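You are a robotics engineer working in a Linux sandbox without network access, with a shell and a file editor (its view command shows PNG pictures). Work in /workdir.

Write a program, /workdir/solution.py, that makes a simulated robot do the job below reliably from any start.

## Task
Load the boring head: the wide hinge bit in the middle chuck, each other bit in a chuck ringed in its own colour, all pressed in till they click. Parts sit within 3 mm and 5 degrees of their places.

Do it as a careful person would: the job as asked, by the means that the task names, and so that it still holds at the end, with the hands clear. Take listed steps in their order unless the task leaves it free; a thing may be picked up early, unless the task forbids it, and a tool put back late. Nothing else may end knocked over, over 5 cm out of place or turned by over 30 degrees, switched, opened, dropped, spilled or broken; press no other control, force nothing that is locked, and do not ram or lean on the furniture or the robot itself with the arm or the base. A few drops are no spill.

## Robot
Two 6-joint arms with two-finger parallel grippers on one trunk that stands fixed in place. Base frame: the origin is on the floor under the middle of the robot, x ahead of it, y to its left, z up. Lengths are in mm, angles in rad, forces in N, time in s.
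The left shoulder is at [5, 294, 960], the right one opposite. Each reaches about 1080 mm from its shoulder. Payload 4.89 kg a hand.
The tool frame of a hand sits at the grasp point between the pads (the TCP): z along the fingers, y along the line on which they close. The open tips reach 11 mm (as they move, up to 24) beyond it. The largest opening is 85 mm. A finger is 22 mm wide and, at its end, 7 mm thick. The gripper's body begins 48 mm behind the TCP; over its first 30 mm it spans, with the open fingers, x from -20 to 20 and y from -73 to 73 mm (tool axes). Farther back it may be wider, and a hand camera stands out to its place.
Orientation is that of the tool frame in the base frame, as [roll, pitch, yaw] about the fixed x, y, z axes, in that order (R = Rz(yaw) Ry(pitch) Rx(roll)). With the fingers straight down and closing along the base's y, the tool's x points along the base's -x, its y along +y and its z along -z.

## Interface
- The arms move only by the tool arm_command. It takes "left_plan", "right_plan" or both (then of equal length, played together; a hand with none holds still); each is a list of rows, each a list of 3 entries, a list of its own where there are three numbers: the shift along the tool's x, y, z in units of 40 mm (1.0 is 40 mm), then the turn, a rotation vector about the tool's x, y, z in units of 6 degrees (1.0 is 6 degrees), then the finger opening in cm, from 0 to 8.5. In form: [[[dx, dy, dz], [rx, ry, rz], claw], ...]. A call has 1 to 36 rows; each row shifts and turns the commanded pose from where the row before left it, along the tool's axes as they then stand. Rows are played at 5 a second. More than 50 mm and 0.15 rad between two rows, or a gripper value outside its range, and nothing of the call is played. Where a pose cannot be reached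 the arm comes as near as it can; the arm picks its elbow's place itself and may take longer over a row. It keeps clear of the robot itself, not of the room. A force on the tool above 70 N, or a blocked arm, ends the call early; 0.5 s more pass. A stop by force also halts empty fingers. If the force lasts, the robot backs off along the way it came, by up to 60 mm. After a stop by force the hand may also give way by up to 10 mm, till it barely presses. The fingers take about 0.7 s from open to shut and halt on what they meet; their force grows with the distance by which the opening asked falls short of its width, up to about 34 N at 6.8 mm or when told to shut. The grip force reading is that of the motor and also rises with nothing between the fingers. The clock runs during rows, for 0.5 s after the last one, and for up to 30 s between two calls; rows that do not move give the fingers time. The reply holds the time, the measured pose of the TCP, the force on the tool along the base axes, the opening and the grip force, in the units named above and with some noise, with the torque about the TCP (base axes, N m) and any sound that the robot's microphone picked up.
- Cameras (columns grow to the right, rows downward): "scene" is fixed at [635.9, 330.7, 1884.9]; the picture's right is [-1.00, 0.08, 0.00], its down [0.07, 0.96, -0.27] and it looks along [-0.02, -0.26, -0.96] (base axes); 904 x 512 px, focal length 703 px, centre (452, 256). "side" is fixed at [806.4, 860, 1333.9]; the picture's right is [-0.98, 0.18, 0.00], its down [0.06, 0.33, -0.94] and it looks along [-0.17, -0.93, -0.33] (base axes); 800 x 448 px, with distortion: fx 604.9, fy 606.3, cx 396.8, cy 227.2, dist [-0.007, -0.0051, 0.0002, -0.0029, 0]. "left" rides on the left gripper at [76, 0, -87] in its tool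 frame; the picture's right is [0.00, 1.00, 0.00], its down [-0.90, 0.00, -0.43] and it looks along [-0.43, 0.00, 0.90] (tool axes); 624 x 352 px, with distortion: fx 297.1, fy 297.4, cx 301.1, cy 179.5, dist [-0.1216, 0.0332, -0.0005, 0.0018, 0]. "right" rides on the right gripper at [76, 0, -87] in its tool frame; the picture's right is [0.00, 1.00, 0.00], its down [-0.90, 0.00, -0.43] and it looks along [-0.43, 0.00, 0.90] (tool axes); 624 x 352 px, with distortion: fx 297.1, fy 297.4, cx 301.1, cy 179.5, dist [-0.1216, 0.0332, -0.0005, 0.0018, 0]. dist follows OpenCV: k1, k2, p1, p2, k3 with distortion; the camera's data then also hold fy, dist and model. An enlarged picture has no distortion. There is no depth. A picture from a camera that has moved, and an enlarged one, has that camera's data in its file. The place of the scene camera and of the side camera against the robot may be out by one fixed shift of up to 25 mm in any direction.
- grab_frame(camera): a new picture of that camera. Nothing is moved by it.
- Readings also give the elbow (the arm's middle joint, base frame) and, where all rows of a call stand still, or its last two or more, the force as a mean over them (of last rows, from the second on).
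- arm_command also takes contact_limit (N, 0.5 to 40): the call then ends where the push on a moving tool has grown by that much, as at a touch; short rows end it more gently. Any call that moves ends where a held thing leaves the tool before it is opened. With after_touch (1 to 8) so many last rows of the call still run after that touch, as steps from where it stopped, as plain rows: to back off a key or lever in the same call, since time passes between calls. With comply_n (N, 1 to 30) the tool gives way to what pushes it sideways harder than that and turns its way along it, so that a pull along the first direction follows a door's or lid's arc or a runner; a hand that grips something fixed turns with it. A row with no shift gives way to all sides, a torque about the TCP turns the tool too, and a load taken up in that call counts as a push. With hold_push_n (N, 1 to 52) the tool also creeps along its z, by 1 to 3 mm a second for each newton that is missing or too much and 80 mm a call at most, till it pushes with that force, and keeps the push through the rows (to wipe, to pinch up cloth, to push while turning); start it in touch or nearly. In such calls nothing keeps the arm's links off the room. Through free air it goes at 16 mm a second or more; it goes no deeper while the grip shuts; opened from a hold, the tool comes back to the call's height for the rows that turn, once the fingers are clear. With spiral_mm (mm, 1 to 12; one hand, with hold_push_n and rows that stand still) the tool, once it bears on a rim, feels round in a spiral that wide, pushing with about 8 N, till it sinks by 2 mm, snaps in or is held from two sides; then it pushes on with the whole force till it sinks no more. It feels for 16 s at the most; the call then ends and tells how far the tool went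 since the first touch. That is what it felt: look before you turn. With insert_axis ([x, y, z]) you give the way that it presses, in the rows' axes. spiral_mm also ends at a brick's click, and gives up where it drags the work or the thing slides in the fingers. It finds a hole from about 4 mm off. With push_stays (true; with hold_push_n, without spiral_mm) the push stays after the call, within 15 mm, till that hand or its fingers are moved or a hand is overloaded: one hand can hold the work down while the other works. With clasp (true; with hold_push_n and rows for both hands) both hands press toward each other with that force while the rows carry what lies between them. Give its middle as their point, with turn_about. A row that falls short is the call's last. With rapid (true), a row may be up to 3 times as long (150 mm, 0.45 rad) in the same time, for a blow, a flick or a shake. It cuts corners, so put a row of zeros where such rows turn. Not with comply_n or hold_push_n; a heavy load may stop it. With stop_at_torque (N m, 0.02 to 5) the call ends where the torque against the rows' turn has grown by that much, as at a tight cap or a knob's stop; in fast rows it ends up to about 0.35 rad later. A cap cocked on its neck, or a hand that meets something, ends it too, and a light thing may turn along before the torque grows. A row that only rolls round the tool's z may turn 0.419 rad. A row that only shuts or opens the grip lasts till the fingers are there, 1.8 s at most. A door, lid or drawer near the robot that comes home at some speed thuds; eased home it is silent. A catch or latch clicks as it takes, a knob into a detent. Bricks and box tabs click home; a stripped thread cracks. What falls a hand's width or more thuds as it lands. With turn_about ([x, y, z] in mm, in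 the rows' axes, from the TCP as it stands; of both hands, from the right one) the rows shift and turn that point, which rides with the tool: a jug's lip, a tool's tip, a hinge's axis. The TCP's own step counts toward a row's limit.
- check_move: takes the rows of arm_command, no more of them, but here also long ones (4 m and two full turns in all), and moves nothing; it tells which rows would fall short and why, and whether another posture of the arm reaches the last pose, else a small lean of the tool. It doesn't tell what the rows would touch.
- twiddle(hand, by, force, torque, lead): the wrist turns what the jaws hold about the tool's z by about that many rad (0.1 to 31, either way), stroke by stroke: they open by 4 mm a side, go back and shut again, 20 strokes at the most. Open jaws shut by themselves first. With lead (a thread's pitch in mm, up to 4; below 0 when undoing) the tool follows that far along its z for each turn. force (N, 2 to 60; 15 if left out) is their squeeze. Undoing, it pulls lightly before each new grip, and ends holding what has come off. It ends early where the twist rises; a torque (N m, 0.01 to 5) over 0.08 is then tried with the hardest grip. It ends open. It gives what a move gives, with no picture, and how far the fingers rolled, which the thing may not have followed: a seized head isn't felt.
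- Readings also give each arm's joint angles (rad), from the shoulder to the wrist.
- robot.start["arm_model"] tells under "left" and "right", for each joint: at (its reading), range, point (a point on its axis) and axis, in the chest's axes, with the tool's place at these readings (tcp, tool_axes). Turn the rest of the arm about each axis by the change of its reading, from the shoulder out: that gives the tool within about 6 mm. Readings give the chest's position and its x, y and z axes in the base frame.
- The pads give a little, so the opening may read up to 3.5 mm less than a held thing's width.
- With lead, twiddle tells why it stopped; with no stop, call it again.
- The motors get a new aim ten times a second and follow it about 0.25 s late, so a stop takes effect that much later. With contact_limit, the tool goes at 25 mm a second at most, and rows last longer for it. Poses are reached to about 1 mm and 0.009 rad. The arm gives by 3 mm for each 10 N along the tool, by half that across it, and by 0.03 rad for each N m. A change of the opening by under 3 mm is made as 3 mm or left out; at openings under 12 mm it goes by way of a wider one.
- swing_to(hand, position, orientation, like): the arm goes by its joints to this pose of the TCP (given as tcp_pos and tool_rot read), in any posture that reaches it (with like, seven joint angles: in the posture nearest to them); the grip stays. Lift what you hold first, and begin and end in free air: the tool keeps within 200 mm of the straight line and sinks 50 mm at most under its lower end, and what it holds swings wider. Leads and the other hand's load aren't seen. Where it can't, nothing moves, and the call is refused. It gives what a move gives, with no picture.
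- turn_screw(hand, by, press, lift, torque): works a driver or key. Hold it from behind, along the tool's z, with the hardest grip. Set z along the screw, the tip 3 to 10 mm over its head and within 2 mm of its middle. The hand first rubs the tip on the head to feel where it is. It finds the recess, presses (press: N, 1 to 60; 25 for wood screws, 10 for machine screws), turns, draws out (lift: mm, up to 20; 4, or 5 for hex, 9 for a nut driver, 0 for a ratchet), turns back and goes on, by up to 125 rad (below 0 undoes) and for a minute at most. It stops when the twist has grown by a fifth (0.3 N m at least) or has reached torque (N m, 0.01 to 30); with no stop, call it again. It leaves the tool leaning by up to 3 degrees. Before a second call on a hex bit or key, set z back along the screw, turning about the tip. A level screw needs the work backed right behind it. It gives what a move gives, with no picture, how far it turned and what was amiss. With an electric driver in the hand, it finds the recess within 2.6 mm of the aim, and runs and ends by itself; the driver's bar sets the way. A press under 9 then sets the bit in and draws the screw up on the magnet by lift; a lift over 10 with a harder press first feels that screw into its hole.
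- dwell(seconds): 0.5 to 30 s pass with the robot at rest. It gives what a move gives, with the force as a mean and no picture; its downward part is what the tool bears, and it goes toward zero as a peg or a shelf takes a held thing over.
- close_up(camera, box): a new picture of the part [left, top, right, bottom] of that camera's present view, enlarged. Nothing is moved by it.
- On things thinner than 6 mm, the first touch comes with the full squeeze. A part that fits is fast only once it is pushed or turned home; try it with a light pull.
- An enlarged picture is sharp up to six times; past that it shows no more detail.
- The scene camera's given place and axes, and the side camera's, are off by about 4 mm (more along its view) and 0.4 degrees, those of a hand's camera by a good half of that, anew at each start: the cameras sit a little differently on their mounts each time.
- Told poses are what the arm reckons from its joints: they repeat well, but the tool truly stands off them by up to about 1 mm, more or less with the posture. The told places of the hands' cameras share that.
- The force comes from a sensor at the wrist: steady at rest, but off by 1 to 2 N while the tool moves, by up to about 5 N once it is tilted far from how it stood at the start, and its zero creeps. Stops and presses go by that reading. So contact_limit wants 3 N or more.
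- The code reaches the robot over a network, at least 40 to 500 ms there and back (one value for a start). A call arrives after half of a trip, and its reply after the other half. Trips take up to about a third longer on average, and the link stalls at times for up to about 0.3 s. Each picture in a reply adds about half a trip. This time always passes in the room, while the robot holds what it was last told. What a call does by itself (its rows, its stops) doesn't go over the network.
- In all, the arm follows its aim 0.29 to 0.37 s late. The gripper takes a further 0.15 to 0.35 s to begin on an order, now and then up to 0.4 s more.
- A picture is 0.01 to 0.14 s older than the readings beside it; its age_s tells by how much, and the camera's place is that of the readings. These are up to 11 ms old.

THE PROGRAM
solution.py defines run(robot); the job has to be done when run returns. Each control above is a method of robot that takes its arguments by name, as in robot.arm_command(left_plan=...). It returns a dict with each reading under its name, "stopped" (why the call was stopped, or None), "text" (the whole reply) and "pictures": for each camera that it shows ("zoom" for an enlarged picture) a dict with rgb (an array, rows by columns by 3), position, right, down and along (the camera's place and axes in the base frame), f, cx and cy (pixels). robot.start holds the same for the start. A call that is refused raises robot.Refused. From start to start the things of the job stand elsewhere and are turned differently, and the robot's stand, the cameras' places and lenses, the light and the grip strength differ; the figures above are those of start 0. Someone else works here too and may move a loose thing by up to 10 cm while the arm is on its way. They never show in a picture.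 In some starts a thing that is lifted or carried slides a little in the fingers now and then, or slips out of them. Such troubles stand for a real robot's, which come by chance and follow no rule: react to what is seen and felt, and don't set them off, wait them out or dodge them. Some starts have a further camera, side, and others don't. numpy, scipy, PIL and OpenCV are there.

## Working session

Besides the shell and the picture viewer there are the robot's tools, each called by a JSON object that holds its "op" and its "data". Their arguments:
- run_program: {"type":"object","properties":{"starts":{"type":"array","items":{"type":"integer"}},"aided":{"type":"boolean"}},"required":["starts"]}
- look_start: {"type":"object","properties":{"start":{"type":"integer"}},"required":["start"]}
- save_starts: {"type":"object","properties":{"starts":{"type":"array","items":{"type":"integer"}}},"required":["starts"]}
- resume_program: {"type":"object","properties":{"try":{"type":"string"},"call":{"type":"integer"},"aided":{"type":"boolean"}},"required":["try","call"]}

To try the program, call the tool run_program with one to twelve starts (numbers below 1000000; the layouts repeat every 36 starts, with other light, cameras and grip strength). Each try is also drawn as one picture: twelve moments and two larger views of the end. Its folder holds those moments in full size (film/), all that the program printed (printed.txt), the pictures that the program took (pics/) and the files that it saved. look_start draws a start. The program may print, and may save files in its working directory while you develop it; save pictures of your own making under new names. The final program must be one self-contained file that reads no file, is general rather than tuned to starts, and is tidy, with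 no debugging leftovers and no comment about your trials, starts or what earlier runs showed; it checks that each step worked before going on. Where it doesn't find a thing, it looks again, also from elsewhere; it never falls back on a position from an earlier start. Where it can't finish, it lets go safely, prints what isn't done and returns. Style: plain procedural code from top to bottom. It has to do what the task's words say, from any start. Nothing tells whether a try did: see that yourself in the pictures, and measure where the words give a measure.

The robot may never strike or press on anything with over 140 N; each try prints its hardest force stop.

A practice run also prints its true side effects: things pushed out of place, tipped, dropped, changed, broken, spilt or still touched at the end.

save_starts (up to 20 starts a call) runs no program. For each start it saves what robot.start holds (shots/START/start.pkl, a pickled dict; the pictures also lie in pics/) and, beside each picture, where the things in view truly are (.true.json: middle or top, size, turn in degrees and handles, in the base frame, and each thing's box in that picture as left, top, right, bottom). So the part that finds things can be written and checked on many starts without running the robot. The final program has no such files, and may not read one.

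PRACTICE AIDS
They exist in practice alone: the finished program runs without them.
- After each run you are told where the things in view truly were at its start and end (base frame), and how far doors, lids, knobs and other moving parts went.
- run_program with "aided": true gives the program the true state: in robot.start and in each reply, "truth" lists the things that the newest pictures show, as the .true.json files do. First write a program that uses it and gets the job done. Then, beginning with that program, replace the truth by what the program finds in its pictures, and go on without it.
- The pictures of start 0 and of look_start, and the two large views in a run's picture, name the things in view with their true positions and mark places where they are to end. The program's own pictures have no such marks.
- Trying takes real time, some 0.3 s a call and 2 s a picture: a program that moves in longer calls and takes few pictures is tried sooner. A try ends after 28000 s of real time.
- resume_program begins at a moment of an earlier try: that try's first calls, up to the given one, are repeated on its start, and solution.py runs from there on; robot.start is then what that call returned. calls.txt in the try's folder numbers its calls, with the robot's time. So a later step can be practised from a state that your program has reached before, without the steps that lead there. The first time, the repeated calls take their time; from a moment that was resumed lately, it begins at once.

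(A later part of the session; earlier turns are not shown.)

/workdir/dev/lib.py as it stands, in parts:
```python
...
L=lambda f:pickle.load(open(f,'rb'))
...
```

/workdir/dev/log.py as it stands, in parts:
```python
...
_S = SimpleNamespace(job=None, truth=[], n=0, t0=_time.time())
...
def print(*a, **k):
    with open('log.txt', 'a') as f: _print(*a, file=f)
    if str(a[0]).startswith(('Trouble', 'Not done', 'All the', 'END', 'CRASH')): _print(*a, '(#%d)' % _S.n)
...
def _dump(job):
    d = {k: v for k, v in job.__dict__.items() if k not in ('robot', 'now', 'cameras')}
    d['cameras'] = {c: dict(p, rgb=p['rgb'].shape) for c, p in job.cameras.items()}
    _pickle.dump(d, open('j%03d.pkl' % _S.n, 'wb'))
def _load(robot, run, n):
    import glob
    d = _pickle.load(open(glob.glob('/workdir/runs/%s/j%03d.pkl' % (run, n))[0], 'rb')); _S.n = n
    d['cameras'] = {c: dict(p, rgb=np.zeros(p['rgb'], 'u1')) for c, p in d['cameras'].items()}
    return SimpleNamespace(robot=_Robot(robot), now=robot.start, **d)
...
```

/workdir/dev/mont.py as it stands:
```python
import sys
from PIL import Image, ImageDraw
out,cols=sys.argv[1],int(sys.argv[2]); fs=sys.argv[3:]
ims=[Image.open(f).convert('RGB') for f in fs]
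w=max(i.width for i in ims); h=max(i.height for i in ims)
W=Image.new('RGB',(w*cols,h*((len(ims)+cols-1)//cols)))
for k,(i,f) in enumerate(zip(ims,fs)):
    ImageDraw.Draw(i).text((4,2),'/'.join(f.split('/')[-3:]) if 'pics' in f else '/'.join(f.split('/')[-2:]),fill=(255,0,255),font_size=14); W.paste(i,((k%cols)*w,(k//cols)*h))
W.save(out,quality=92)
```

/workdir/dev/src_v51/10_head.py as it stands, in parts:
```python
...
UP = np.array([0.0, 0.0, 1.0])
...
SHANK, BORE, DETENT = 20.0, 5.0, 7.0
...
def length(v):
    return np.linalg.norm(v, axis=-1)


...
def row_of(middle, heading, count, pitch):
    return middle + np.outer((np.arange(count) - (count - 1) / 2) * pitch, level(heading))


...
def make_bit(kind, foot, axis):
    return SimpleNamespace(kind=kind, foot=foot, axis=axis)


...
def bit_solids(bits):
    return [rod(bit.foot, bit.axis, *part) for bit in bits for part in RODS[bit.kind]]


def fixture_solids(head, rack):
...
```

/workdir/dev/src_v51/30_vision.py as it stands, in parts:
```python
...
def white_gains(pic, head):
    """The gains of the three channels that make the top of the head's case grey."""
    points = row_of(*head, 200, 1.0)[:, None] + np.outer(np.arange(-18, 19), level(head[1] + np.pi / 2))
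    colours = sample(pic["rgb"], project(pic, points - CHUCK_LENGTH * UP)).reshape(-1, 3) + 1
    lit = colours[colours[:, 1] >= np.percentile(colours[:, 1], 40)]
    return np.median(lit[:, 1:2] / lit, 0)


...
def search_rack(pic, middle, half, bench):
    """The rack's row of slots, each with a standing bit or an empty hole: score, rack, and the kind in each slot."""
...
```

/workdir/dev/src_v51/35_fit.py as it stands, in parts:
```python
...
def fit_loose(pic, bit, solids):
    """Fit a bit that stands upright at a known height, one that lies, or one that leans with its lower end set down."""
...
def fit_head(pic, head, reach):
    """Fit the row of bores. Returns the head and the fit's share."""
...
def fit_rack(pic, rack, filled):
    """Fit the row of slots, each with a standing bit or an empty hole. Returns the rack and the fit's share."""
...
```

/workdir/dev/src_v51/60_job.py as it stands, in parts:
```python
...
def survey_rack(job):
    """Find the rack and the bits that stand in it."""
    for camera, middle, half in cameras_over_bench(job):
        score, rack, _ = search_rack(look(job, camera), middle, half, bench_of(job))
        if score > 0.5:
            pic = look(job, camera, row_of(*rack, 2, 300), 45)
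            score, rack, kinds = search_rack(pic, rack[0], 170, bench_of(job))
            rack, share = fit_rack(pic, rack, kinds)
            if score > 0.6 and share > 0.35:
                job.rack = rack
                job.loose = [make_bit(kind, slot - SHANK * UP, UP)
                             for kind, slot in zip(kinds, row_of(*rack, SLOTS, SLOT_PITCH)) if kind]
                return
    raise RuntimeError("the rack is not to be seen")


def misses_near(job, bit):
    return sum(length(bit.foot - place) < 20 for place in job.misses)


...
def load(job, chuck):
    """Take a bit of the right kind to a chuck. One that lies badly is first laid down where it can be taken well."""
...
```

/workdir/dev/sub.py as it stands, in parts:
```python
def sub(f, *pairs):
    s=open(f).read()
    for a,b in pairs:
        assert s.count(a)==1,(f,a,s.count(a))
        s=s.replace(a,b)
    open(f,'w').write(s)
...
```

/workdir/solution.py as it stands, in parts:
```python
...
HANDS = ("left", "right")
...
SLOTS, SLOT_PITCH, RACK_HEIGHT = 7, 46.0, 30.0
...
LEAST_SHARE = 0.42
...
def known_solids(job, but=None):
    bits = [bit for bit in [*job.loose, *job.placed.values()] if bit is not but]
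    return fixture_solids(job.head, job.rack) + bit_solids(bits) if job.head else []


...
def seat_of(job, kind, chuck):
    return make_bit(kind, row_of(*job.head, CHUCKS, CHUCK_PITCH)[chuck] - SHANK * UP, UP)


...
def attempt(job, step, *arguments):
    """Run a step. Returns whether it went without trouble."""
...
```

{"op": "run_program", "data": {"starts": [412,413,414,415,416,417,418,419,420,421,422,423]}}

```text
start 412: the program ran to its end; ended at 431 s after 199 calls; force stops 0; side effects: none; picture: runs/058_start412/film.png
truly, at the start (base frame, mm): red dowel bit middle [726.0, 109.0, 949.0], turned -48.0 degrees; black dowel bit middle [624.0, 16.0, 949.0], turned -48.0 degrees; red dowel bit middle [692.0, 78.0, 949.0], turned -48.0 degrees; hinge bit middle [821.0, 99.0, 912.0], turned 61.0 degrees; red dowel bit middle [590.0, -15.0, 949.0], turned -48.0 degrees; black dowel bit middle [760.0, 139.0, 949.0], turned -48.0 degrees; red dowel bit middle [658.0, 47.0, 949.0], turned -48.0 degrees; bit block middle [692.0, 78.0, 915.0], turned -138.0 degrees
truly, at the end (base frame, mm): red dowel bit middle [717.0, -75.0, 1007.0], turned -41.0 degrees; black dowel bit middle [830.0, 38.0, 1007.0], turned -35.0 degrees; red dowel bit middle [762.0, -30.0, 1006.0], turned -57.0 degrees; hinge bit middle [785.0, -7.0, 1006.0], turned 163.0 degrees; red dowel bit middle [853.0, 61.0, 1007.0], turned -45.0 degrees; black dowel bit middle [739.0, -52.0, 1007.0], turned -55.0 degrees; red dowel bit middle [807.0, 16.0, 1007.0], turned -39.0 degrees
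All the bits have clicked in.

start 413: the program ran to its end; ended at 436 s after 210 calls; force stops 0; side effects: none; picture: runs/058_start413/film.png
truly, at the start (base frame, mm): red dowel bit middle [729.0, 18.0, 949.0], turned -46.0 degrees; black dowel bit middle [630.0, -78.0, 949.0], turned -46.0 degrees; red dowel bit middle [696.0, -14.0, 949.0], turned -46.0 degrees; hinge bit middle [885.0, 125.0, 912.0], turned 162.0 degrees; red dowel bit middle [597.0, -110.0, 949.0], turned -46.0 degrees; black dowel bit middle [762.0, 50.0, 949.0], turned -46.0 degrees; red dowel bit middle [663.0, -46.0, 949.0], turned -46.0 degrees; bit block middle [696.0, -14.0, 915.0], turned -136.0 degrees
truly, at the end (base frame, mm): red dowel bit middle [717.0, -145.0, 1007.0], turned -32.0 degrees; black dowel bit middle [830.0, -32.0, 1007.0], turned -36.0 degrees; red dowel bit middle [762.0, -100.0, 1007.0], turned -51.0 degrees; hinge bit middle [784.0, -78.0, 1006.0], turned -160.0 degrees; red dowel bit middle [853.0, -10.0, 1007.0], turned -48.0 degrees; black dowel bit middle [740.0, -123.0, 1007.0], turned -70.0 degrees; red dowel bit middle [807.0, -55.0, 1007.0], turned -31.0 degrees
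All the bits have clicked in.

start 414: the program ran to its end; ended at 469 s after 198 calls; force stops 0; side effects: none; picture: runs/058_start414/film.png
truly, at the start (base frame, mm): red dowel bit middle [785.0, 127.0, 949.0], turned -55.0 degrees; black dowel bit middle [672.0, 48.0, 949.0], turned -55.0 degrees; red dowel bit middle [747.0, 101.0, 949.0], turned -55.0 degrees; hinge bit middle [939.0, 233.0, 912.0], turned -12.0 degrees; red dowel bit middle [634.0, 22.0, 949.0], turned -55.0 degrees; black dowel bit middle [822.0, 154.0, 949.0], turned -55.0 degrees; red dowel bit middle [709.0, 75.0, 949.0], turned -55.0 degrees
truly, at the end (base frame, mm): red dowel bit middle [752.0, -40.0, 1007.0], turned -19.0 degrees; black dowel bit middle [866.0, 73.0, 1007.0], turned -15.0 degrees; red dowel bit middle [798.0, 6.0, 1007.0], turned -60.0 degrees; hinge bit middle [820.0, 28.0, 1006.0], turned -155.0 degrees; red dowel bit middle [888.0, 96.0, 1007.0], turned -44.0 degrees; black dowel bit middle [775.0, -17.0, 1008.0], turned -83.0 degrees; red dowel bit middle [843.0, 51.0, 1007.0], turned -5.0 degrees
All the bits have clicked in.

start 415: the program ran to its end; ended at 572 s after 239 calls; force stops 0; side effects: none; picture: runs/058_start415/film.png
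truly, at the start (base frame, mm): red dowel bit middle [737.0, 199.0, 949.0], turned -43.0 degrees; black dowel bit middle [643.0, 98.0, 949.0], turned -43.0 degrees; red dowel bit middle [705.0, 165.0, 949.0], turned -43.0 degrees; hinge bit middle [813.0, 179.0, 912.0], turned 106.0 degrees; red dowel bit middle [612.0, 64.0, 949.0], turned -43.0 degrees; black dowel bit middle [768.0, 233.0, 949.0], turned -43.0 degrees; red dowel bit middle [674.0, 132.0, 949.0], turned -43.0 degrees
truly, at the end (base frame, mm): red dowel bit middle [717.0, -4.0, 1007.0], turned -2.0 degrees; black dowel bit middle [830.0, 109.0, 1007.0], turned 8.0 degrees; red dowel bit middle [762.0, 41.0, 1007.0], turned -41.0 degrees; hinge bit middle [785.0, 64.0, 1006.0], turned -135.0 degrees; red dowel bit middle [852.0, 132.0, 1007.0], turned -33.0 degrees; black dowel bit middle [740.0, 19.0, 1007.0], turned 50.0 degrees; red dowel bit middle [807.0, 86.0, 1007.0], turned 11.0 degrees
All the bits have clicked in.

start 416: the program ran to its end; ended at 429 s after 200 calls; force stops 0; side effects: none; picture: runs/058_start416/film.png
truly, at the start (base frame, mm): red dowel bit middle [746.0, 186.0, 949.0], turned -38.0 degrees; black dowel bit middle [660.0, 77.0, 949.0], turned -38.0 degrees; red dowel bit middle [717.0, 149.0, 949.0], turned -38.0 degrees; hinge bit middle [841.0, 286.0, 912.0], turned 146.0 degrees; red dowel bit middle [632.0, 41.0, 949.0], turned -38.0 degrees; black dowel bit middle [774.0, 222.0, 949.0], turned -38.0 degrees; red dowel bit middle [689.0, 113.0, 949.0], turned -38.0 degrees; bit block middle [717.0, 149.0, 915.0], turned -128.0 degrees
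truly, at the end (base frame, mm): red dowel bit middle [717.0, -4.0, 1007.0], turned 4.0 degrees; black dowel bit middle [830.0, 109.0, 1007.0], turned 11.0 degrees; red dowel bit middle [762.0, 41.0, 1006.0], turned -45.0 degrees; hinge bit middle [785.0, 63.0, 1006.0], turned -140.0 degrees; red dowel bit middle [853.0, 131.0, 1007.0], turned -29.0 degrees; black dowel bit middle [739.0, 18.0, 1007.0], turned 52.0 degrees; red dowel bit middle [808.0, 86.0, 1007.0], turned 13.0 degrees
All the bits have clicked in.

start 417: the program ran to its end; ended at 455 s after 218 calls; force stops 0; side effects: none; picture: runs/058_start417/film.png
truly, at the start (base frame, mm): red dowel bit middle [732.0, 172.0, 949.0], turned -37.0 degrees; black dowel bit middle [649.0, 62.0, 949.0], turned -37.0 degrees; red dowel bit middle [705.0, 135.0, 949.0], turned -37.0 degrees; hinge bit middle [877.0, 305.0, 912.0], turned 71.0 degrees; red dowel bit middle [621.0, 25.0, 949.0], turned -37.0 degrees; black dowel bit middle [760.0, 208.0, 949.0], turned -37.0 degrees; red dowel bit middle [677.0, 98.0, 949.0], turned -37.0 degrees; bit block middle [705.0, 135.0, 915.0], turned -127.0 degrees
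truly, at the end (base frame, mm): red dowel bit middle [717.0, -4.0, 1007.0], turned 7.0 degrees; black dowel bit middle [830.0, 109.0, 1007.0], turned 9.0 degrees; red dowel bit middle [762.0, 41.0, 1007.0], turned -42.0 degrees; hinge bit middle [785.0, 64.0, 1006.0], turned -134.0 degrees; red dowel bit middle [853.0, 132.0, 1007.0], turned -31.0 degrees; black dowel bit middle [740.0, 19.0, 1007.0], turned 53.0 degrees; red dowel bit middle [808.0, 86.0, 1007.0], turned 8.0 degrees
All the bits have clicked in.

start 418: the program ran to its end; ended at 418 s after 201 calls; force stops 0; side effects: none; picture: runs/058_start418/film.png
truly, at the start (base frame, mm): red dowel bit middle [782.0, 148.0, 949.0], turned -47.0 degrees; black dowel bit middle [681.0, 54.0, 949.0], turned -47.0 degrees; red dowel bit middle [749.0, 117.0, 949.0], turned -47.0 degrees; hinge bit middle [846.0, 262.0, 912.0], turned -172.0 degrees; red dowel bit middle [648.0, 22.0, 949.0], turned -47.0 degrees; black dowel bit middle [816.0, 179.0, 949.0], turned -47.0 degrees; red dowel bit middle [715.0, 85.0, 949.0], turned -47.0 degrees; bit block middle [749.0, 117.0, 915.0], turned -137.0 degrees
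truly, at the end (base frame, mm): red dowel bit middle [717.0, -75.0, 1007.0], turned -41.0 degrees; black dowel bit middle [830.0, 38.0, 1007.0], turned -44.0 degrees; red dowel bit middle [762.0, -30.0, 1007.0], turned -49.0 degrees; hinge bit middle [785.0, -7.0, 1006.0], turned -150.0 degrees; red dowel bit middle [853.0, 61.0, 1007.0], turned -42.0 degrees; black dowel bit middle [739.0, -52.0, 1007.0], turned -57.0 degrees; red dowel bit middle [808.0, 16.0, 1007.0], turned -40.0 degrees
All the bits have clicked in.

start 419: the program ran to its end; ended at 434 s after 204 calls; force stops 0; side effects: none; picture: runs/058_start419/film.png
truly, at the start (base frame, mm): red dowel bit middle [809.0, 120.0, 949.0], turned -48.0 degrees; black dowel bit middle [707.0, 28.0, 949.0], turned -48.0 degrees; red dowel bit middle [775.0, 89.0, 949.0], turned -48.0 degrees; hinge bit middle [854.0, 218.0, 912.0], turned -160.0 degrees; red dowel bit middle [672.0, -3.0, 949.0], turned -48.0 degrees; black dowel bit middle [844.0, 150.0, 949.0], turned -48.0 degrees; red dowel bit middle [741.0, 58.0, 949.0], turned -48.0 degrees; bench dog middle [826.0, -230.0, 898.0], turned -45.0 degrees; bit block middle [775.0, 89.0, 915.0], turned -138.0 degrees
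truly, at the end (base frame, mm): red dowel bit middle [717.0, -75.0, 1007.0], turned -42.0 degrees; black dowel bit middle [830.0, 38.0, 1007.0], turned -41.0 degrees; red dowel bit middle [762.0, -30.0, 1007.0], turned -50.0 degrees; hinge bit middle [785.0, -7.0, 1006.0], turned -131.0 degrees; red dowel bit middle [853.0, 61.0, 1007.0], turned -48.0 degrees; black dowel bit middle [740.0, -53.0, 1007.0], turned -42.0 degrees; red dowel bit middle [808.0, 15.0, 1007.0], turned -37.0 degrees
All the bits have clicked in.

start 420: the program ran to its end; ended at 464 s after 213 calls; force stops 0; side effects: none; picture: runs/058_start420/film.png
truly, at the start (base frame, mm): red dowel bit middle [772.0, 129.0, 949.0], turned -50.0 degrees; black dowel bit middle [666.0, 41.0, 949.0], turned -50.0 degrees; red dowel bit middle [737.0, 100.0, 949.0], turned -50.0 degrees; hinge bit middle [819.0, 228.0, 912.0], turned 63.0 degrees; red dowel bit middle [631.0, 11.0, 949.0], turned -50.0 degrees; black dowel bit middle [807.0, 159.0, 949.0], turned -50.0 degrees; red dowel bit middle [701.0, 70.0, 949.0], turned -50.0 degrees; bit block middle [737.0, 100.0, 915.0], turned -140.0 degrees
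truly, at the end (base frame, mm): red dowel bit middle [752.0, -40.0, 1007.0], turned 7.0 degrees; black dowel bit middle [865.0, 74.0, 1007.0], turned -6.0 degrees; red dowel bit middle [797.0, 6.0, 1007.0], turned -50.0 degrees; hinge bit middle [820.0, 28.0, 1006.0], turned -136.0 degrees; red dowel bit middle [888.0, 96.0, 1007.0], turned -40.0 degrees; black dowel bit middle [775.0, -17.0, 1007.0], turned 44.0 degrees; red dowel bit middle [843.0, 51.0, 1007.0], turned -6.0 degrees
Trouble: the bit is not in the fingers
All the bits have clicked in.

start 421: the program ran to its end; ended at 484 s after 215 calls; force stops 0; side effects: none; picture: runs/058_start421/film.png
truly, at the start (base frame, mm): red dowel bit middle [742.0, 50.0, 949.0], turned -44.0 degrees; black dowel bit middle [647.0, -49.0, 949.0], turned -44.0 degrees; red dowel bit middle [710.0, 17.0, 949.0], turned -44.0 degrees; hinge bit middle [872.0, 103.0, 912.0], turned 138.0 degrees; red dowel bit middle [615.0, -83.0, 949.0], turned -44.0 degrees; black dowel bit middle [774.0, 83.0, 949.0], turned -44.0 degrees; red dowel bit middle [679.0, -16.0, 949.0], turned -44.0 degrees
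truly, at the end (base frame, mm): red dowel bit middle [717.0, -146.0, 1007.0], turned -34.0 degrees; black dowel bit middle [830.0, -32.0, 1007.0], turned -30.0 degrees; red dowel bit middle [762.0, -100.0, 1007.0], turned -54.0 degrees; hinge bit middle [785.0, -78.0, 1006.0], turned -65.0 degrees; red dowel bit middle [853.0, -10.0, 1007.0], turned -44.0 degrees; black dowel bit middle [740.0, -123.0, 1007.0], turned -53.0 degrees; red dowel bit middle [808.0, -55.0, 1007.0], turned -35.0 degrees
All the bits have clicked in.

start 422: the program ran to its end; ended at 451 s after 203 calls; force stops 0; side effects: none; picture: runs/058_start422/film.png
truly, at the start (base frame, mm): red dowel bit middle [812.0, 36.0, 949.0], turned -50.0 degrees; black dowel bit middle [706.0, -53.0, 949.0], turned -50.0 degrees; red dowel bit middle [777.0, 6.0, 949.0], turned -50.0 degrees; hinge bit middle [853.0, 128.0, 912.0], turned 170.0 degrees; red dowel bit middle [671.0, -82.0, 949.0], turned -50.0 degrees; black dowel bit middle [848.0, 65.0, 949.0], turned -50.0 degrees; red dowel bit middle [742.0, -23.0, 949.0], turned -50.0 degrees; bit block middle [777.0, 6.0, 915.0], turned -140.0 degrees
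truly, at the end (base frame, mm): red dowel bit middle [753.0, -181.0, 1007.0], turned -37.0 degrees; black dowel bit middle [866.0, -67.0, 1007.0], turned -34.0 degrees; red dowel bit middle [798.0, -135.0, 1007.0], turned -61.0 degrees; hinge bit middle [820.0, -113.0, 1006.0], turned -145.0 degrees; red dowel bit middle [888.0, -45.0, 1007.0], turned -55.0 degrees; black dowel bit middle [775.0, -158.0, 1007.0], turned -54.0 degrees; red dowel bit middle [843.0, -90.0, 1007.0], turned -38.0 degrees
All the bits have clicked in.

start 423: the program ran to its end; ended at 651 s after 291 calls; force stops 0; side effects: none; picture: runs/058_start423/film.png
truly, at the start (base frame, mm): red dowel bit middle [789.0, 243.0, 949.0], turned -44.0 degrees; black dowel bit middle [694.0, 143.0, 949.0], turned -44.0 degrees; red dowel bit middle [758.0, 210.0, 949.0], turned -44.0 degrees; hinge bit middle [797.0, 162.0, 912.0], turned 84.0 degrees; red dowel bit middle [662.0, 110.0, 949.0], turned -44.0 degrees; black dowel bit middle [821.0, 276.0, 949.0], turned -44.0 degrees; red dowel bit middle [726.0, 176.0, 949.0], turned -44.0 degrees
truly, at the end (base frame, mm): red dowel bit middle [756.0, 208.0, 938.0], turned -36.0 degrees; black dowel bit middle [830.0, 109.0, 1007.0], turned 7.0 degrees; red dowel bit middle [762.0, 41.0, 1007.0], turned -56.0 degrees; hinge bit middle [785.0, 64.0, 1006.0], turned -146.0 degrees; red dowel bit middle [853.0, 132.0, 1007.0], turned -36.0 degrees; black dowel bit middle [740.0, 19.0, 1007.0], turned -149.0 degrees; red dowel bit middle [807.0, 87.0, 1007.0], turned -1.0 degrees
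Trouble: the bit is not in the fingers
Trouble: the bit is not in the fingers
Trouble: the red bit is not where it was
Trouble: the red bit is not where it was
Trouble: the red bit is not where it was
Trouble: the red bit is not where it was
Trouble: the red bit is not where it was
Trouble: the red bit is not where it was
Trouble: the red bit is not where it was
Trouble: the red bit is not where it was
Trouble: the red bit is not where it was
Trouble: the red bit is not where it was
Trouble: the red bit is not where it was
Trouble: the red bit is not where it was
Trouble: the red bit is not where it was
Not done: no bit has clicked into chucks [0].
```

```bash
cd /workdir; ls runs/058_start423/pics | grep png | tail -75 | tr '\n' ' '; echo; ls runs/058_start414/pics | grep png | tr '\n' ' '; cat runs/058_start414/calls.txt | sed -n 105,140p | tr '\n' ';'
```

```text
145_zoom.png 146_scene.png 147_scene.png 148_zoom.png 149_scene.png 150_zoom.png 151_scene.png 154_zoom.png 161_zoom.png 167_zoom.png 175_zoom.png 177_zoom.png 186_scene.png 187_zoom.png 188_scene.png 190_zoom.png 193_scene.png 194_zoom.png 195_scene.png 197_zoom.png 200_scene.png 201_zoom.png 202_scene.png 204_zoom.png 207_scene.png 208_zoom.png 209_scene.png 211_zoom.png 214_scene.png 215_zoom.png 216_scene.png 218_zoom.png 221_scene.png 222_zoom.png 223_scene.png 225_zoom.png 228_scene.png 229_zoom.png 230_scene.png 232_zoom.png 235_scene.png 236_zoom.png 237_scene.png 239_zoom.png 242_scene.png 243_zoom.png 244_scene.png 246_zoom.png 249_scene.png 250_zoom.png 251_scene.png 253_zoom.png 256_scene.png 257_zoom.png 258_scene.png 260_zoom.png 263_scene.png 264_zoom.png 265_scene.png 267_zoom.png 270_scene.png 271_zoom.png 272_scene.png 274_zoom.png 277_scene.png 278_zoom.png 279_scene.png 280_scene.png 281_zoom.png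 282_scene.png 284_zoom.png 295_zoom.png 302_zoom.png 310_zoom.png 325_zoom.png 
000_left.png 000_right.png 000_scene.png 000_side.png 004_scene.png 005_zoom.png 008_left.png 009_zoom.png 014_right.png 015_zoom.png 018_scene.png 019_scene.png 020_zoom.png 021_scene.png 024_zoom.png 032_zoom.png 040_zoom.png 051_zoom.png 054_zoom.png 062_zoom.png 070_zoom.png 079_zoom.png 081_zoom.png 089_zoom.png 099_zoom.png 107_zoom.png 110_zoom.png 117_zoom.png 126_zoom.png 134_zoom.png 137_zoom.png 144_zoom.png 153_zoom.png 160_zoom.png 163_zoom.png 170_zoom.png 181_zoom.png 190_zoom.png 192_scene.png 193_zoom.png 194_scene.png 195_scene.png 196_zoom.png 197_scene.png 199_zoom.png 208_zoom.png 220_zoom.png 235_zoom.png 105 223.7 s arm_command;106 225.7 s arm_command;107 226.0 s close_up;108 231.1 s arm_command;109 231.5 s close_up;110 234.5 s arm_command;111 237.5 s arm_command;112 239.8 s arm_command;113 242.4 s arm_command;114 247.8 s arm_command;115 248.1 s close_up;116 251.3 s arm_command;117 252.9 s arm_command;118 255.4 s arm_command;119 258.4 s arm_command;120 260.3 s arm_command;121 262.0 s arm_command;122 263.4 s arm_command;123 263.8 s close_up;124 265.8 s arm_command;125 267.6 s arm_command;126 269.4 s arm_command;127 270.7 s arm_command;128 272.9 s arm_command;129 274.9 s arm_command;130 275.2 s close_up;131 280.1 s arm_command;132 280.4 s close_up;133 283.5 s arm_command;134 286.6 s arm_command;135 289.0 s arm_command;136 291.6 s arm_command;137 296.3 s arm_command;138 296.7 s close_up;139 299.2 s arm_command;140 301.6 s arm_command;
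```

```bash
cd /workdir; python3 dev/mont.py dev/m.jpg 3 runs/058_start423/pics/{187_zoom,190_zoom,145_zoom}.png runs/058_start414/pics/{153_zoom,160_zoom,190_zoom}.png
```

```text
(no output)
```

View /workdir/dev/m.jpg

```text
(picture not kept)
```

```bash
cd /workdir; cat > dev/t56.py <<'E'
exec(open('/workdir/dev/lib.py').read())
import re, os
from multiprocessing import Pool
def one(a):
    d, n = a
    p = L(f'{d}/p{n:03d}.pkl'); p['rgb'] = np.float32(cv2.imdecode(p['rgb'], 1))
    j = L(f'{d}/j{n:03d}.pkl'); head = j['head']; bench = head[0][2]-87
    line = next(l for l in open(d+'/log.txt') if l.startswith('   rack #%d ' % n))
    m = re.search(r'\[(.*?)\] (\S+) share (\S+) (\S+)', line)
    rack = np.array(m[1].split(), float), np.radians(float(m[2]))
    bits = [make_bit('red', s - SHANK*UP, UP) for s, c in zip(row_of(*rack, 7, 46), m[4]) if c == 'x']
    out = []
    for b in bits:
        solids = fixture_solids(head, rack) + bit_solids([o for o in bits if o is not b])
        t = time.time(); s, sh = fit_loose(p, b, solids)
        out.append((round(sh, 2), round(length(s.foot-b.foot), 1)))
    return os.path.basename(d), n, out
jobs = []
for d in sorted(glob.glob('/workdir/runs/04[1-8]_*')+glob.glob('/workdir/runs/039_*')+glob.glob('/workdir/runs/03[01]_*')):
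    if os.path.exists(d+'/log.txt'):
        for l in open(d+'/log.txt'):
            m = re.match(r'   rack #(\d+) .* share \S+ (\S+)', l)
            if m and 'x' in m[2] and os.path.exists(f'{d}/p{int(m[1]):03d}.pkl'): jobs.append((d, int(m[1])))
print(len(jobs))
with Pool(os.cpu_count()) as P_: R = P_.map(one, jobs)
A = np.array([o for r in R for o in r[2]]); print(len(A), np.percentile(A[:,0], [0,1,5,25,50]), np.percentile(A[:,1], [50,95,99,100]))
for r in R:
    if min(o[0] for o in r[2]) < 0.6: print(r)
E
nproc; time python3 dev/t56.py
```

```text
2
95
458 [0.56 0.61 0.64 0.69 0.72] [0.1  0.3  0.54 1.2 ]
('031_start122', 14, [(0.69, np.float64(0.3)), (0.65, np.float64(0.2)), (0.75, np.float64(0.2)), (0.59, np.float64(0.1)), (0.8, np.float64(0.2)), (0.7, np.float64(0.1))])
('043_start308', 79, [(0.61, np.float64(1.2)), (0.63, np.float64(0.3)), (0.56, np.float64(0.2))])
('044_start164', 15, [(0.57, np.float64(0.3)), (0.63, np.float64(0.3)), (0.7, np.float64(0.2)), (0.77, np.float64(0.2)), (0.67, np.float64(0.4)), (0.65, np.float64(0.4))])
('048_start354', 125, [(0.59, np.float64(0.2)), (0.65, np.float64(0.1))])
real	0m43.271s
user	1m22.594s
sys	0m1.041s
```

```bash
cd /workdir; cat > dev/t57.py <<'E'
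exec(open('/workdir/dev/lib.py').read())
def pic(run, name):
    p = {k: np.array(v) if isinstance(v, list) else v for k, v in json.load(open(f'/workdir/runs/{run}/pics/{name}.json')).items()}
    p['rgb'] = np.float32(cv2.imread(f'/workdir/runs/{run}/pics/{name}.png')[..., ::-1]); return p
p0 = pic('058_start423', '005_zoom'); head = np.array([785., 63.6, 987]), np.radians(45)
seen, sh = fit_head(p0, head, 12); off = head[0] - seen[0]; g = white_gains(p0, seen); print(off, sh, g)
for n in ('145_zoom', '187_zoom', '194_zoom', '201_zoom'):
    p = pic('058_start423', n); p['position'] = p['position'] + off; p['rgb'] = np.float32(p['rgb'] * g)
    score, rack, kinds = search_rack(p, np.array([758., 210, 0]), 170, 900.)
    rack, share = fit_rack(p, rack, kinds); print(n, score, rack, kinds, share)
    for k, s in zip(kinds, row_of(*rack, 7, 46)):
        if k:
            b = make_bit(k, s - 20*UP, UP); t = time.time(); r = fit_loose(p, b, fixture_solids(head, rack)); print('   ', r[1], r[0].foot - b.foot, time.time() - t)
E
python3 dev/t57.py
```

```text
[-7.51  0.96  0.9 ] 0.26589698876564155 [1.03 1.   1.  ]
145_zoom 0.9970869421958923 (array([771.92, 205.52, 930.  ]), np.float64(0.8116310345218323)) [None, None, None, None, 'red', None, None] 0.4479574562818705
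    0.6520476604206108 [0.07 0.01 0.  ] 0.07234048843383789
187_zoom 0.9640236496925354 (array([769.63, 204.51, 930.  ]), np.float64(0.8028415728553859)) [None, None, None, 'red', None, None, None] 0.22192701892748595
    0.22421301973012625 [3.41 3.68 0.  ] 0.09062504768371582
194_zoom 0.9646767377853394 (array([769.54, 204.5 , 930.  ]), np.float64(0.8032326405929997)) [None, None, None, 'red', None, None, None] 0.2305405344161507
    0.2141090146844564 [3.34 3.62 0.  ] 0.08665657043457031
201_zoom 0.9646181464195251 (array([769.51, 204.46, 930.  ]), np.float64(0.8023493842861984)) [None, None, None, 'red', None, None, None] 0.23196115042258572
    0.21321929505386977 [3.27 3.64 0.  ] 0.09488725662231445
```

```bash
cd /workdir; python3 - <<'E'
import sys; sys.path.insert(0,'dev')
from sub import sub
sub('src/60_job.py', ('''                             for kind, slot in zip(kinds, row_of(*rack, SLOTS, SLOT_PITCH)) if kind]
                return
''','''                             for kind, slot in zip(kinds, row_of(*rack, SLOTS, SLOT_PITCH)) if kind]
                # A bit that lies across a slot fills it too, but lacks the outline of one that stands there.
                job.loose = [bit for bit in job.loose if misses_near(job, bit) < 3
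                             and fit_loose(pic, bit, known_solids(job, bit))[1] > LEAST_SHARE]
                return
'''))
E
dev/build.sh; cat >> solution.py <<'E'
def load(job, chuck):
    survey_rack(job); _dump(job); raise KeyError('stop')
E
sed -n 135,160p runs/058_start423/calls.txt | tr '\n' ';'
```

```text
1565 solution.py
135 280.5 s arm_command;136 281.7 s arm_command;137 281.7 s close_up;138 283.3 s arm_command;139 284.9 s arm_command;140 286.4 s arm_command;141 287.5 s arm_command;142 290.3 s arm_command;143 292.0 s arm_command;144 292.1 s close_up;145 296.6 s arm_command;146 296.7 s close_up;147 299.2 s arm_command;148 301.9 s arm_command;149 303.8 s arm_command;150 306.1 s arm_command;151 308.5 s arm_command;152 310.2 s arm_command;153 315.1 s arm_command;154 315.2 s grab_frame;155 317.7 s close_up;156 318.3 s grab_frame;157 324.5 s arm_command;158 324.5 s close_up;159 326.4 s arm_command;160 331.1 s arm_command;
```

{"op": "run_program", "data": {"starts": [423], "aided": true}}

```text
start 423: the program ran to its end; ended at 34 s after 15 calls; force stops 0; side effects: none; picture: runs/059_start423/film.png
truly, at the start (base frame, mm): red dowel bit middle [789.0, 243.0, 949.0], turned -44.0 degrees; black dowel bit middle [694.0, 143.0, 949.0], turned -44.0 degrees; red dowel bit middle [758.0, 210.0, 949.0], turned -44.0 degrees; hinge bit middle [797.0, 162.0, 912.0], turned 84.0 degrees; red dowel bit middle [662.0, 110.0, 949.0], turned -44.0 degrees; black dowel bit middle [821.0, 276.0, 949.0], turned -44.0 degrees; red dowel bit middle [726.0, 176.0, 949.0], turned -44.0 degrees
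truly, at the end (base frame, mm): red dowel bit middle [789.0, 243.0, 949.0], turned -44.0 degrees; black dowel bit middle [694.0, 143.0, 949.0], turned -44.0 degrees; red dowel bit middle [758.0, 210.0, 949.0], turned -44.0 degrees; hinge bit middle [797.0, 162.0, 912.0], turned 84.0 degrees; red dowel bit middle [662.0, 110.0, 949.0], turned -44.0 degrees; black dowel bit middle [821.0, 276.0, 949.0], turned -44.0 degrees; red dowel bit middle [726.0, 176.0, 949.0], turned -44.0 degrees
CRASH Traceback (most recent call last):
  File "solution.py", line 1563, in run
    try: _run(_Robot(robot))
         ~~~~^^^^^^^^^^^^^^^
  File "solution.py", line 1473, in run
    while job.patience > 0 and not job.grip and not attempt(job, load, chuck):
                                                    ~~~~~~~^^^^^^^^^^^^^^^^^^
  File "solution.py", line 1460, in attempt
    step(job, *arguments)
    ~~~~^^^^^^^^^^^^^^^^^
  File "solution.py", line 1567, in load
    survey_rack(job); _dump(job); raise KeyError('stop')
                                  ^^^^^^^^^^^^^^^^^^^^^^
KeyError: 'stop'
 (#15)
END calls 15 real 50 (#15)
```

```bash
cd /workdir; grep "HEAD\|RACK\|rack #" runs/059_start423/log.txt | cut -c1-400; cat > dev/t57.py <<'E'
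exec(open('/workdir/dev/lib.py').read())
def pic(run, name):
    p = {k: np.array(v) if isinstance(v, list) else v for k, v in json.load(open(f'/workdir/runs/{run}/pics/{name}.json')).items()}
    p['rgb'] = np.float32(cv2.imread(f'/workdir/runs/{run}/pics/{name}.png')[..., ::-1]); return p
j = L('/workdir/runs/059_start423/j015.pkl'); head, off, g = j['head'], j['offsets']['scene'], j['gains']['scene']
for n in ('145_zoom', '187_zoom', '194_zoom', '201_zoom'):
    p = pic('058_start423', n); p['position'] = p['position'] + off; p['rgb'] = np.float32(p['rgb'] * g)
    score, rack, kinds = search_rack(p, np.array([758., 210, 0]), 170, head[0][2]-87)
    rack, share = fit_rack(p, rack, kinds); print(n, score, rack, kinds, share)
    for k, s in zip(kinds, row_of(*rack, 7, 46)):
        if k:
            b = make_bit(k, s - 20*UP, UP); t = time.time(); r = fit_loose(p, b, fixture_solids(head, rack)); print('   ', r[1], r[0].foot - b.foot, time.time() - t)
E
python3 dev/t57.py
cat src/*.py dev/log.py > solution.py; cat >> solution.py <<'E'
def run(robot):
    job = _load(robot, '059_start423', 15); _S.n = 153; job.rack, job.loose = None, []
    for c in (6, 5, 4, 2, 1): job.placed[c] = seat_of(job, job.rings[c], c); job.done.add(c)
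    job.hand = min(HANDS, key=lambda h: job.now[h + '_gripper_width']); job.openings[job.hand] = 20.0
    try:
        for chuck in (0, 3):
            job.patience, job.leeway = 14, 0
            while job.patience > 0 and not job.grip and not attempt(job, load, chuck):
                attempt(job, free_hand)
                job.patience, job.leeway = job.patience - 1, min(job.leeway + 1.5, 3)
        attempt(job, park)
    except Exception: print('CRASH', _tb.format_exc())
    print('END done', job.done)
E
```

```text
HEAD (array([784.9,  64.2, 986.5]), np.float64(0.7871272043826117)) ['red', 'black', 'red', 'hinge', 'red', 'black', 'red'] {'scene': array([-15.5,   5.7, -20.1]), 'right': array([-0. ,  0.5, -3.3]), 'left': array([-1.5, -1.2,  2.7]), 'side': array([0., 0., 0.])} {'scene': array([104., 100., 100.]), 'right': array([ 98., 100., 102.]), 'left': array([101., 100., 102.]), 'side': array([100., 100., 1
   rack #15 [757.8 209.8 929.5] 46.21 share 0.68 xxxxxxo []
RACK (array([757.8, 209.8, 929.5]), np.float64(0.8065448451909922)) [('red', array([662.3, 110.2, 909.5])), ('black', array([694.1, 143.4, 909.5])), ('red', array([725.9, 176.6, 909.5])), ('red', array([757.8, 209.8, 909.5])), ('red', array([789.6, 243. , 909.5])), ('black', array([821.4, 276.2, 909.5]))]
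145_zoom 0.9978205561637878 (array([757.13, 209.77, 929.51]), np.float64(0.8046550524265804)) [None, None, None, None, 'red', None, None] 0.4513372946811048
    0.6443544612095884 [ 0.89 -0.07  0.  ] 0.06271529197692871
187_zoom 0.9694615602493286 (array([758.12, 209.64, 929.51]), np.float64(0.804705398997576)) [None, None, None, 'red', None, None, None] 0.545357192221387
    0.19546207435308352 [4.98 5.23 0.  ] 0.07422399520874023
194_zoom 0.9701367616653442 (array([758.05, 209.64, 929.51]), np.float64(0.8047453698834385)) [None, None, None, 'red', None, None, None] 0.5486238024293598
    0.20599450344456485 [2.49 7.18 0.  ] 0.09907388687133789
201_zoom 0.970194935798645 (array([758.09, 209.68, 929.51]), np.float64(0.804802505848179)) [None, None, None, 'red', None, None, None] 0.5478943278612503
    0.2026466019894903 [5.09 5.11 0.  ] 0.11045145988464355
```

{"op": "resume_program", "data": {"try": "058_start423", "call": 153}}

```text
start 423: the program ran to its end; ended at 605 s after 111 calls; force stops 0; side effects: none; picture: runs/060_start423/film.png
truly, at the start (base frame, mm): red dowel bit middle [789.0, 243.0, 949.0], turned -44.0 degrees; black dowel bit middle [694.0, 143.0, 949.0], turned -44.0 degrees; red dowel bit middle [758.0, 210.0, 949.0], turned -44.0 degrees; hinge bit middle [797.0, 162.0, 912.0], turned 84.0 degrees; red dowel bit middle [662.0, 110.0, 949.0], turned -44.0 degrees; black dowel bit middle [821.0, 276.0, 949.0], turned -44.0 degrees; red dowel bit middle [726.0, 176.0, 949.0], turned -44.0 degrees
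truly, at the end (base frame, mm): red dowel bit middle [717.0, -4.0, 1007.0], turned 70.0 degrees; black dowel bit middle [830.0, 109.0, 1007.0], turned 7.0 degrees; red dowel bit middle [762.0, 41.0, 1007.0], turned -56.0 degrees; hinge bit middle [784.0, 64.0, 1006.0], turned -121.0 degrees; red dowel bit middle [853.0, 132.0, 1007.0], turned -36.0 degrees; black dowel bit middle [740.0, 19.0, 1007.0], turned -149.0 degrees; red dowel bit middle [807.0, 87.0, 1007.0], turned -1.0 degrees
Trouble: the fingers did not close on the red bit (#184)
END done {0, 1, 2, 3, 4, 5, 6} (#264)
```

```bash
cd /workdir; grep -v "lying" runs/060_start423/log.txt | awk '!/fit #/ || /share 0.[6-9]/' | cut -c1-200 | head -75
```

```text
LOAD 0 call 153 real 330
   rack #155 [759.2 213.1 929.5] 46.01 share 0.16 ooxxooo []
   #156 t323 l rows 21 at [ 694.7  136.2 1123.9] az-14/t5 err [ 0.   1.3 -1. ] F [0.1 0.6 0.3] w 85.3/0  
   rack #158 [757.3 209.9 929.5] 46.11 share 0.39 oooxooo []
RACK (array([757.3, 209.9, 929.5]), np.float64(0.804835256213754)) []
   #160 t328 l rows 21 at [ 401.7  449.4 1261.1] az141/t0 err [1.8 0.1 1.1] F [ 0.5 -0.4  0.1] w 85.3/0  
   fit #162 hinge share 0.74 foot [828.8 183.7 904.7] moved [ 0.4 -5.5  0.2] turned 7.5 head -146 slope 9.9 
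   fit #162 hinge share 0.73 foot [828.9 183.8 904.8] moved [ 5.7 -0.7  0.3] turned 7.5 head -146 slope 9.5 
   fit #164 red share 0.67 foot [780.1 239.4 940.5] moved [-0.6 -3.9  2. ] turned 3.5 head -128 slope -3.0 
   fit #164 red share 0.68 foot [779.9 239.4 940.9] moved [3.3 1.8 2.3] turned 3.5 head -128 slope -3.1 
PLAN left w18 axis [ 1.   0.  -0.1] pick az62/t8 -5.2 total -24.7 to [924.  200.1 908.5] h140
   #166 t353 l rows 22 at [ 756.1  206.3 1024.3] az62/t8 err [ 0.3  1.4 -0.2] F [0.3 0.1 1. ] w 57.1/0  
   fit #167 red share 0.65 foot [779.7 240.3 941.7] moved [-0.2  0.8  0.8] turned 1.3 head -127 slope -4.3 
   fit #167 red share 0.67 foot [779.8 240.4 941.9] moved [-4.4 -4.6  1. ] turned 2.0 head -127 slope -5.0 
   fit #167 red share 0.65 foot [779.8 240.4 941.4] moved [ 0.1 -2.6  2.8] turned 4.2 head -127 slope -4.0 
   fit #167 red share 0.62 foot [780.3 241.2 938.3] moved [-3.5 -7.4 -0.2] turned 1.5 head -127 slope -1.0 
   fit #167 red share 0.62 foot [780.  240.8 938.7] moved [4.4 3.5 0.2] turned 1.1 head -127 slope -0.4 
   #168 t356 l rows 6 at [ 754.8  207.8 1002.6] az54/t10 err [-0.2  0.2  0.1] F [-0.1 -0.5  1. ] w 31.9/0  
   #169 t359 l rows 8 at [759.5 213.7 958.2] az54/t10 err [-0.2 -0.2 -0. ] F [0.  0.  1.2] w 31.9/0 contact_limit 
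   #170 t361 l rows 0 at [759.5 213.8 958.2] az51/t10 err  F [0.2 0.  0.9] w 17.1/24  
   #171 t362 l rows 4 at [759.5 213.7 983.8] az51/t10 err [ 0.  -0.1  0.6] F [ 0.  -0.2 -0.1] w 17.1/23  
   #172 t370 l rows 19 at [899.7 219.9 952.2] az-23/t5 err [ 0.4 -0.5 -0.5] F [ 0.7 -0.3  0.4] w 17.1/23  
   #173 t373 l rows 17 at [899.5 220.4 928.7] az-22/t5 err [0.2 0.  9. ] F [ 0.2 -0.6  1.6] w 17.1/24 contact_limit stopped in row 15 (left hand): the force on the tool changed by as much as was asked
   #174 t375 l rows 0 at [899.5 220.3 928.7] az-23/t5 err  F [ 0.5 -0.3  0.6] w 32.5/0  
   #175 t377 l rows 4 at [895.7 222.6 973.6] az-22/t5 err [-0.1  0.8  0.1] F [-0.2 -0.5 -0.1] w 32.5/0  
PLAN left w8 axis [-1.   0.  -0.3] pick az-38/t15 -6.9 total -13.5 
   #176 t383 l rows 26 at [ 400.9  450.1 1260.3] az-114/t0 err [1.  0.8 0.3] F [ 0.6 -0.2 -0.1] w 32.5/0  
PLAN left w18 axis [ 1.   0.  -0.1] pick az-25/t5 -5.0 total -25.2 to [941.5 317.8 908.5] h-120
   #178 t396 l rows 28 at [ 856.   257.  1023.8] az-38/t15 err [ 0.   1.  -0.7] F [-0.3  0.   1.2] w 47.6/0  
   fit #179 red share 0.72 foot [923.2 202.1 906.6] moved [-0.8  2.  -1.9] turned 2.6 head 140 slope 2.6 
   fit #179 red share 0.68 foot [923.3 202.  909.3] moved [-6.1  6.3  0.7] turned 0.2 head 140 slope 0.1 
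   fit #179 red share 0.72 foot [923.2 202.1 906.6] moved [ 4.5 -2.5 -1.9] turned 2.6 head 140 slope 2.6 
   fit #179 red share 0.71 foot [923.2 202.  907.2] moved [ 2.3  0.6 -1.3] turned 2.8 head 140 slope 2.1 
   fit #179 red share 0.70 foot [923.3 202.  907.8] moved [-2.8  5.3 -0.7] turned 2.4 head 140 slope 1.4 
   fit #179 red share 0.70 foot [923.2 202.  908.3] moved [ 7.5 -4.1 -0.2] turned 2.0 head 140 slope 0.8 
   #180 t399 l rows 7 at [869.3 247.7 972.2] az-41/t13 err [-0.  -0.2  0.2] F [0.  0.  0.9] w 22.3/0  
   #181 t401 l rows 8 at [876.7 241.1 928.3] az-43/t12 err [ 0.2 -0.4  0.2] F [ 0.  -0.5  0.8] w 22.3/0 contact_limit 
   #182 t403 l rows 0 at [876.7 241.1 928.3] az-43/t12 err  F [0.1 0.  1.2] w 0.0/20  
   #183 t405 l rows 0 at [876.7 241.1 928.3] az-43/t12 err  F [-0.1 -0.4  1.1] w 22.0/0  
   #184 t407 l rows 4 at [869.3 247.8 973.3] az-42/t12 err [-0.3  0.1  1.1] F [ 0.4 -0.3 -0.1] w 22.0/0  
Trouble: the fingers did not close on the red bit
   #185 t409 l rows 4 at [ 862.2  254.3 1016.7] az-42/t12 err [ 0.1 -0.  -0.5] F [ 0.6 -0.5  0.1] w 22.0/0  
   #186 t415 l rows 28 at [ 400.3  447.7 1262.5] az172/t0 err [ 0.4 -1.6  2.5] F [ 0.8 -0.5  0.2] w 22.0/0  
LOAD 0 call 186 real 460
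   rack #188 [758.1 209.7 929.5] 46.13 share 0.99 ooooooo []
RACK (array([758.1, 209.7, 929.5]), np.float64(0.805049519110259)) []
   fit #191 hinge share 0.73 foot [828.8 183.8 905.3] moved [ 0.4 -5.2  0.8] turned 7.5 head -146 slope 9.7 
   fit #191 hinge share 0.74 foot [828.6 183.8 905.5] moved [ 5.5 -0.5  1. ] turned 7.4 head -146 slope 10.0 
   fit #193 red share 0.67 foot [969.6 166.2 908.5] moved [-1.6 -1.5 -0. ] turned 2.1 head 142 slope -0.1 
   fit #193 red share 0.68 foot [969.6 166.3 908.5] moved [-7.3  2.7 -0. ] turned 2.3 head 142 slope -0.1 
   fit #193 red share 0.67 foot [969.5 166.3 908.6] moved [ 4.  -5.6  0.1] turned 2.1 head 142 slope 0.1 
   fit #194 red share 0.68 foot [969.6 166.3 908.5] moved [-3.9  0.1 -0. ] turned 2.0 head 142 slope 0.0 
   fit #194 red share 0.67 foot [969.6 166.2 908.5] moved [ 1.8 -4.  -0. ] turned 2.2 head 142 slope -0.1 
PLAN left w8 axis [-1.   0.  -0.3] pick az-37/t15 -5.4 total -12.0 
PLAN left w18 axis [ 1.   0.  -0.1] pick az11/t8 -6.9 total -25.8 to [946.9 224.6 908.5] h140
   #196 t443 l rows 28 at [ 899.8  219.6 1023.9] az-37/t15 err [-0.3 -0.6 -0.6] F [ 0.1 -0.7  0.5] w 46.7/0  
   fit #197 red share 0.67 foot [968.9 168.  906.6] moved [-0.7  1.7 -1.9] turned 2.4 head 142 slope 2.4 
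   fit #197 red share 0.67 foot [968.9 167.9 906.7] moved [-6.1  5.9 -1.8] turned 2.3 head 141 slope 2.3 
   fit #197 red share 0.67 foot [968.9 167.9 906.7] moved [ 4.8 -2.7 -1.8] turned 2.6 head 141 slope 2.6 
   fit #197 red share 0.66 foot [968.9 168.  907.2] moved [-1.3 -1.8 -1.3] turned 2.8 head 142 slope 1.7 
   fit #197 red share 0.67 foot [968.9 167.9 906.5] moved [-7.   2.2 -2.1] turned 3.7 head 141 slope 2.6 
   fit #197 red share 0.66 foot [968.9 168.  907.3] moved [ 4.4 -6.  -1.2] turned 3.0 head 142 slope 1.9 
   #198 t446 l rows 7 at [913.4 212.7 971.9] az-42/t13 err [-0.3  0.1  0.1] F [ 0.  -0.2  1.2] w 22.0/0  
   #199 t449 l rows 8 at [921.3 206.7 928. ] az-42/t13 err [0.2 0.6 0.2] F [-0.3  0.1  0.8] w 22.0/0 contact_limit 
   #200 t451 l rows 0 at [921.1 206.8 928.8] az-40/t13 err  F [ 0.6 -0.1  3.1] w 7.5/23  
   #201 t453 l rows 4 at [921.3 206.3 952.9] az-40/t12 err [ 0.2 -0.5 -0.9] F [ 0.  -0.6 -0.3] w 7.5/24  
   #202 t467 l rows 32 at [ 699.2   -5.9 1083. ] az5/t75 err [ 0.9 -0.   1.3] F [ 0.  -1.5  2.6] w 7.5/24  
   fit #203 red share 0.70 foot [ 717.8   -4.3 1020.1] moved [ 0.  -0.2 -0.7] turned 0.1 head 74 slope 89.5 
   fit #203 red share 0.74 foot [ 718.2   -4.2 1020.2] moved [ 0.4 -0.  -0.5] turned 2.0 head 10 slope 87.8 
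   #204 t470 l rows 8 at [ 698.2   -5.3 1052.7] az5/t75 err [-0.1  0.5  0.3] F [-0.4 -1.1  2.3] w 7.5/24 contact_limit 
   #205 t471 l rows 0 at [ 698.2   -5.3 1052.8] az5/t75 err  F [-0.3 -1.3  2.6] w 7.5/24  
   #206 t473 l rows 5 at [ 698.4   -5.2 1043.7] az5/t75 err [0.2 0.1 1.4] F [1.5 0.  6.3] w 7.5/24  
   #207 t475 l rows 1 at [ 698.4   -5.1 1039.3] az5/t75 err [-0.5 -0.3 -0.9] F [ 0.5 -0.6  5.8] w 7.5/23  
   #208 t476 l rows 1 at [ 698.6   -5.2 1037.6] az5/t75 err [-0.  -0.3  0.2] F [ 0.4 -0.9  6.2] w 7.5/24  
   #209 t478 l rows 1 at [ 698.6   -5.2 1037.6] az5/t75 err [0.6 0.6 0.7] F [ 0.1 -0.9  6.6] w 7.5/24  
```

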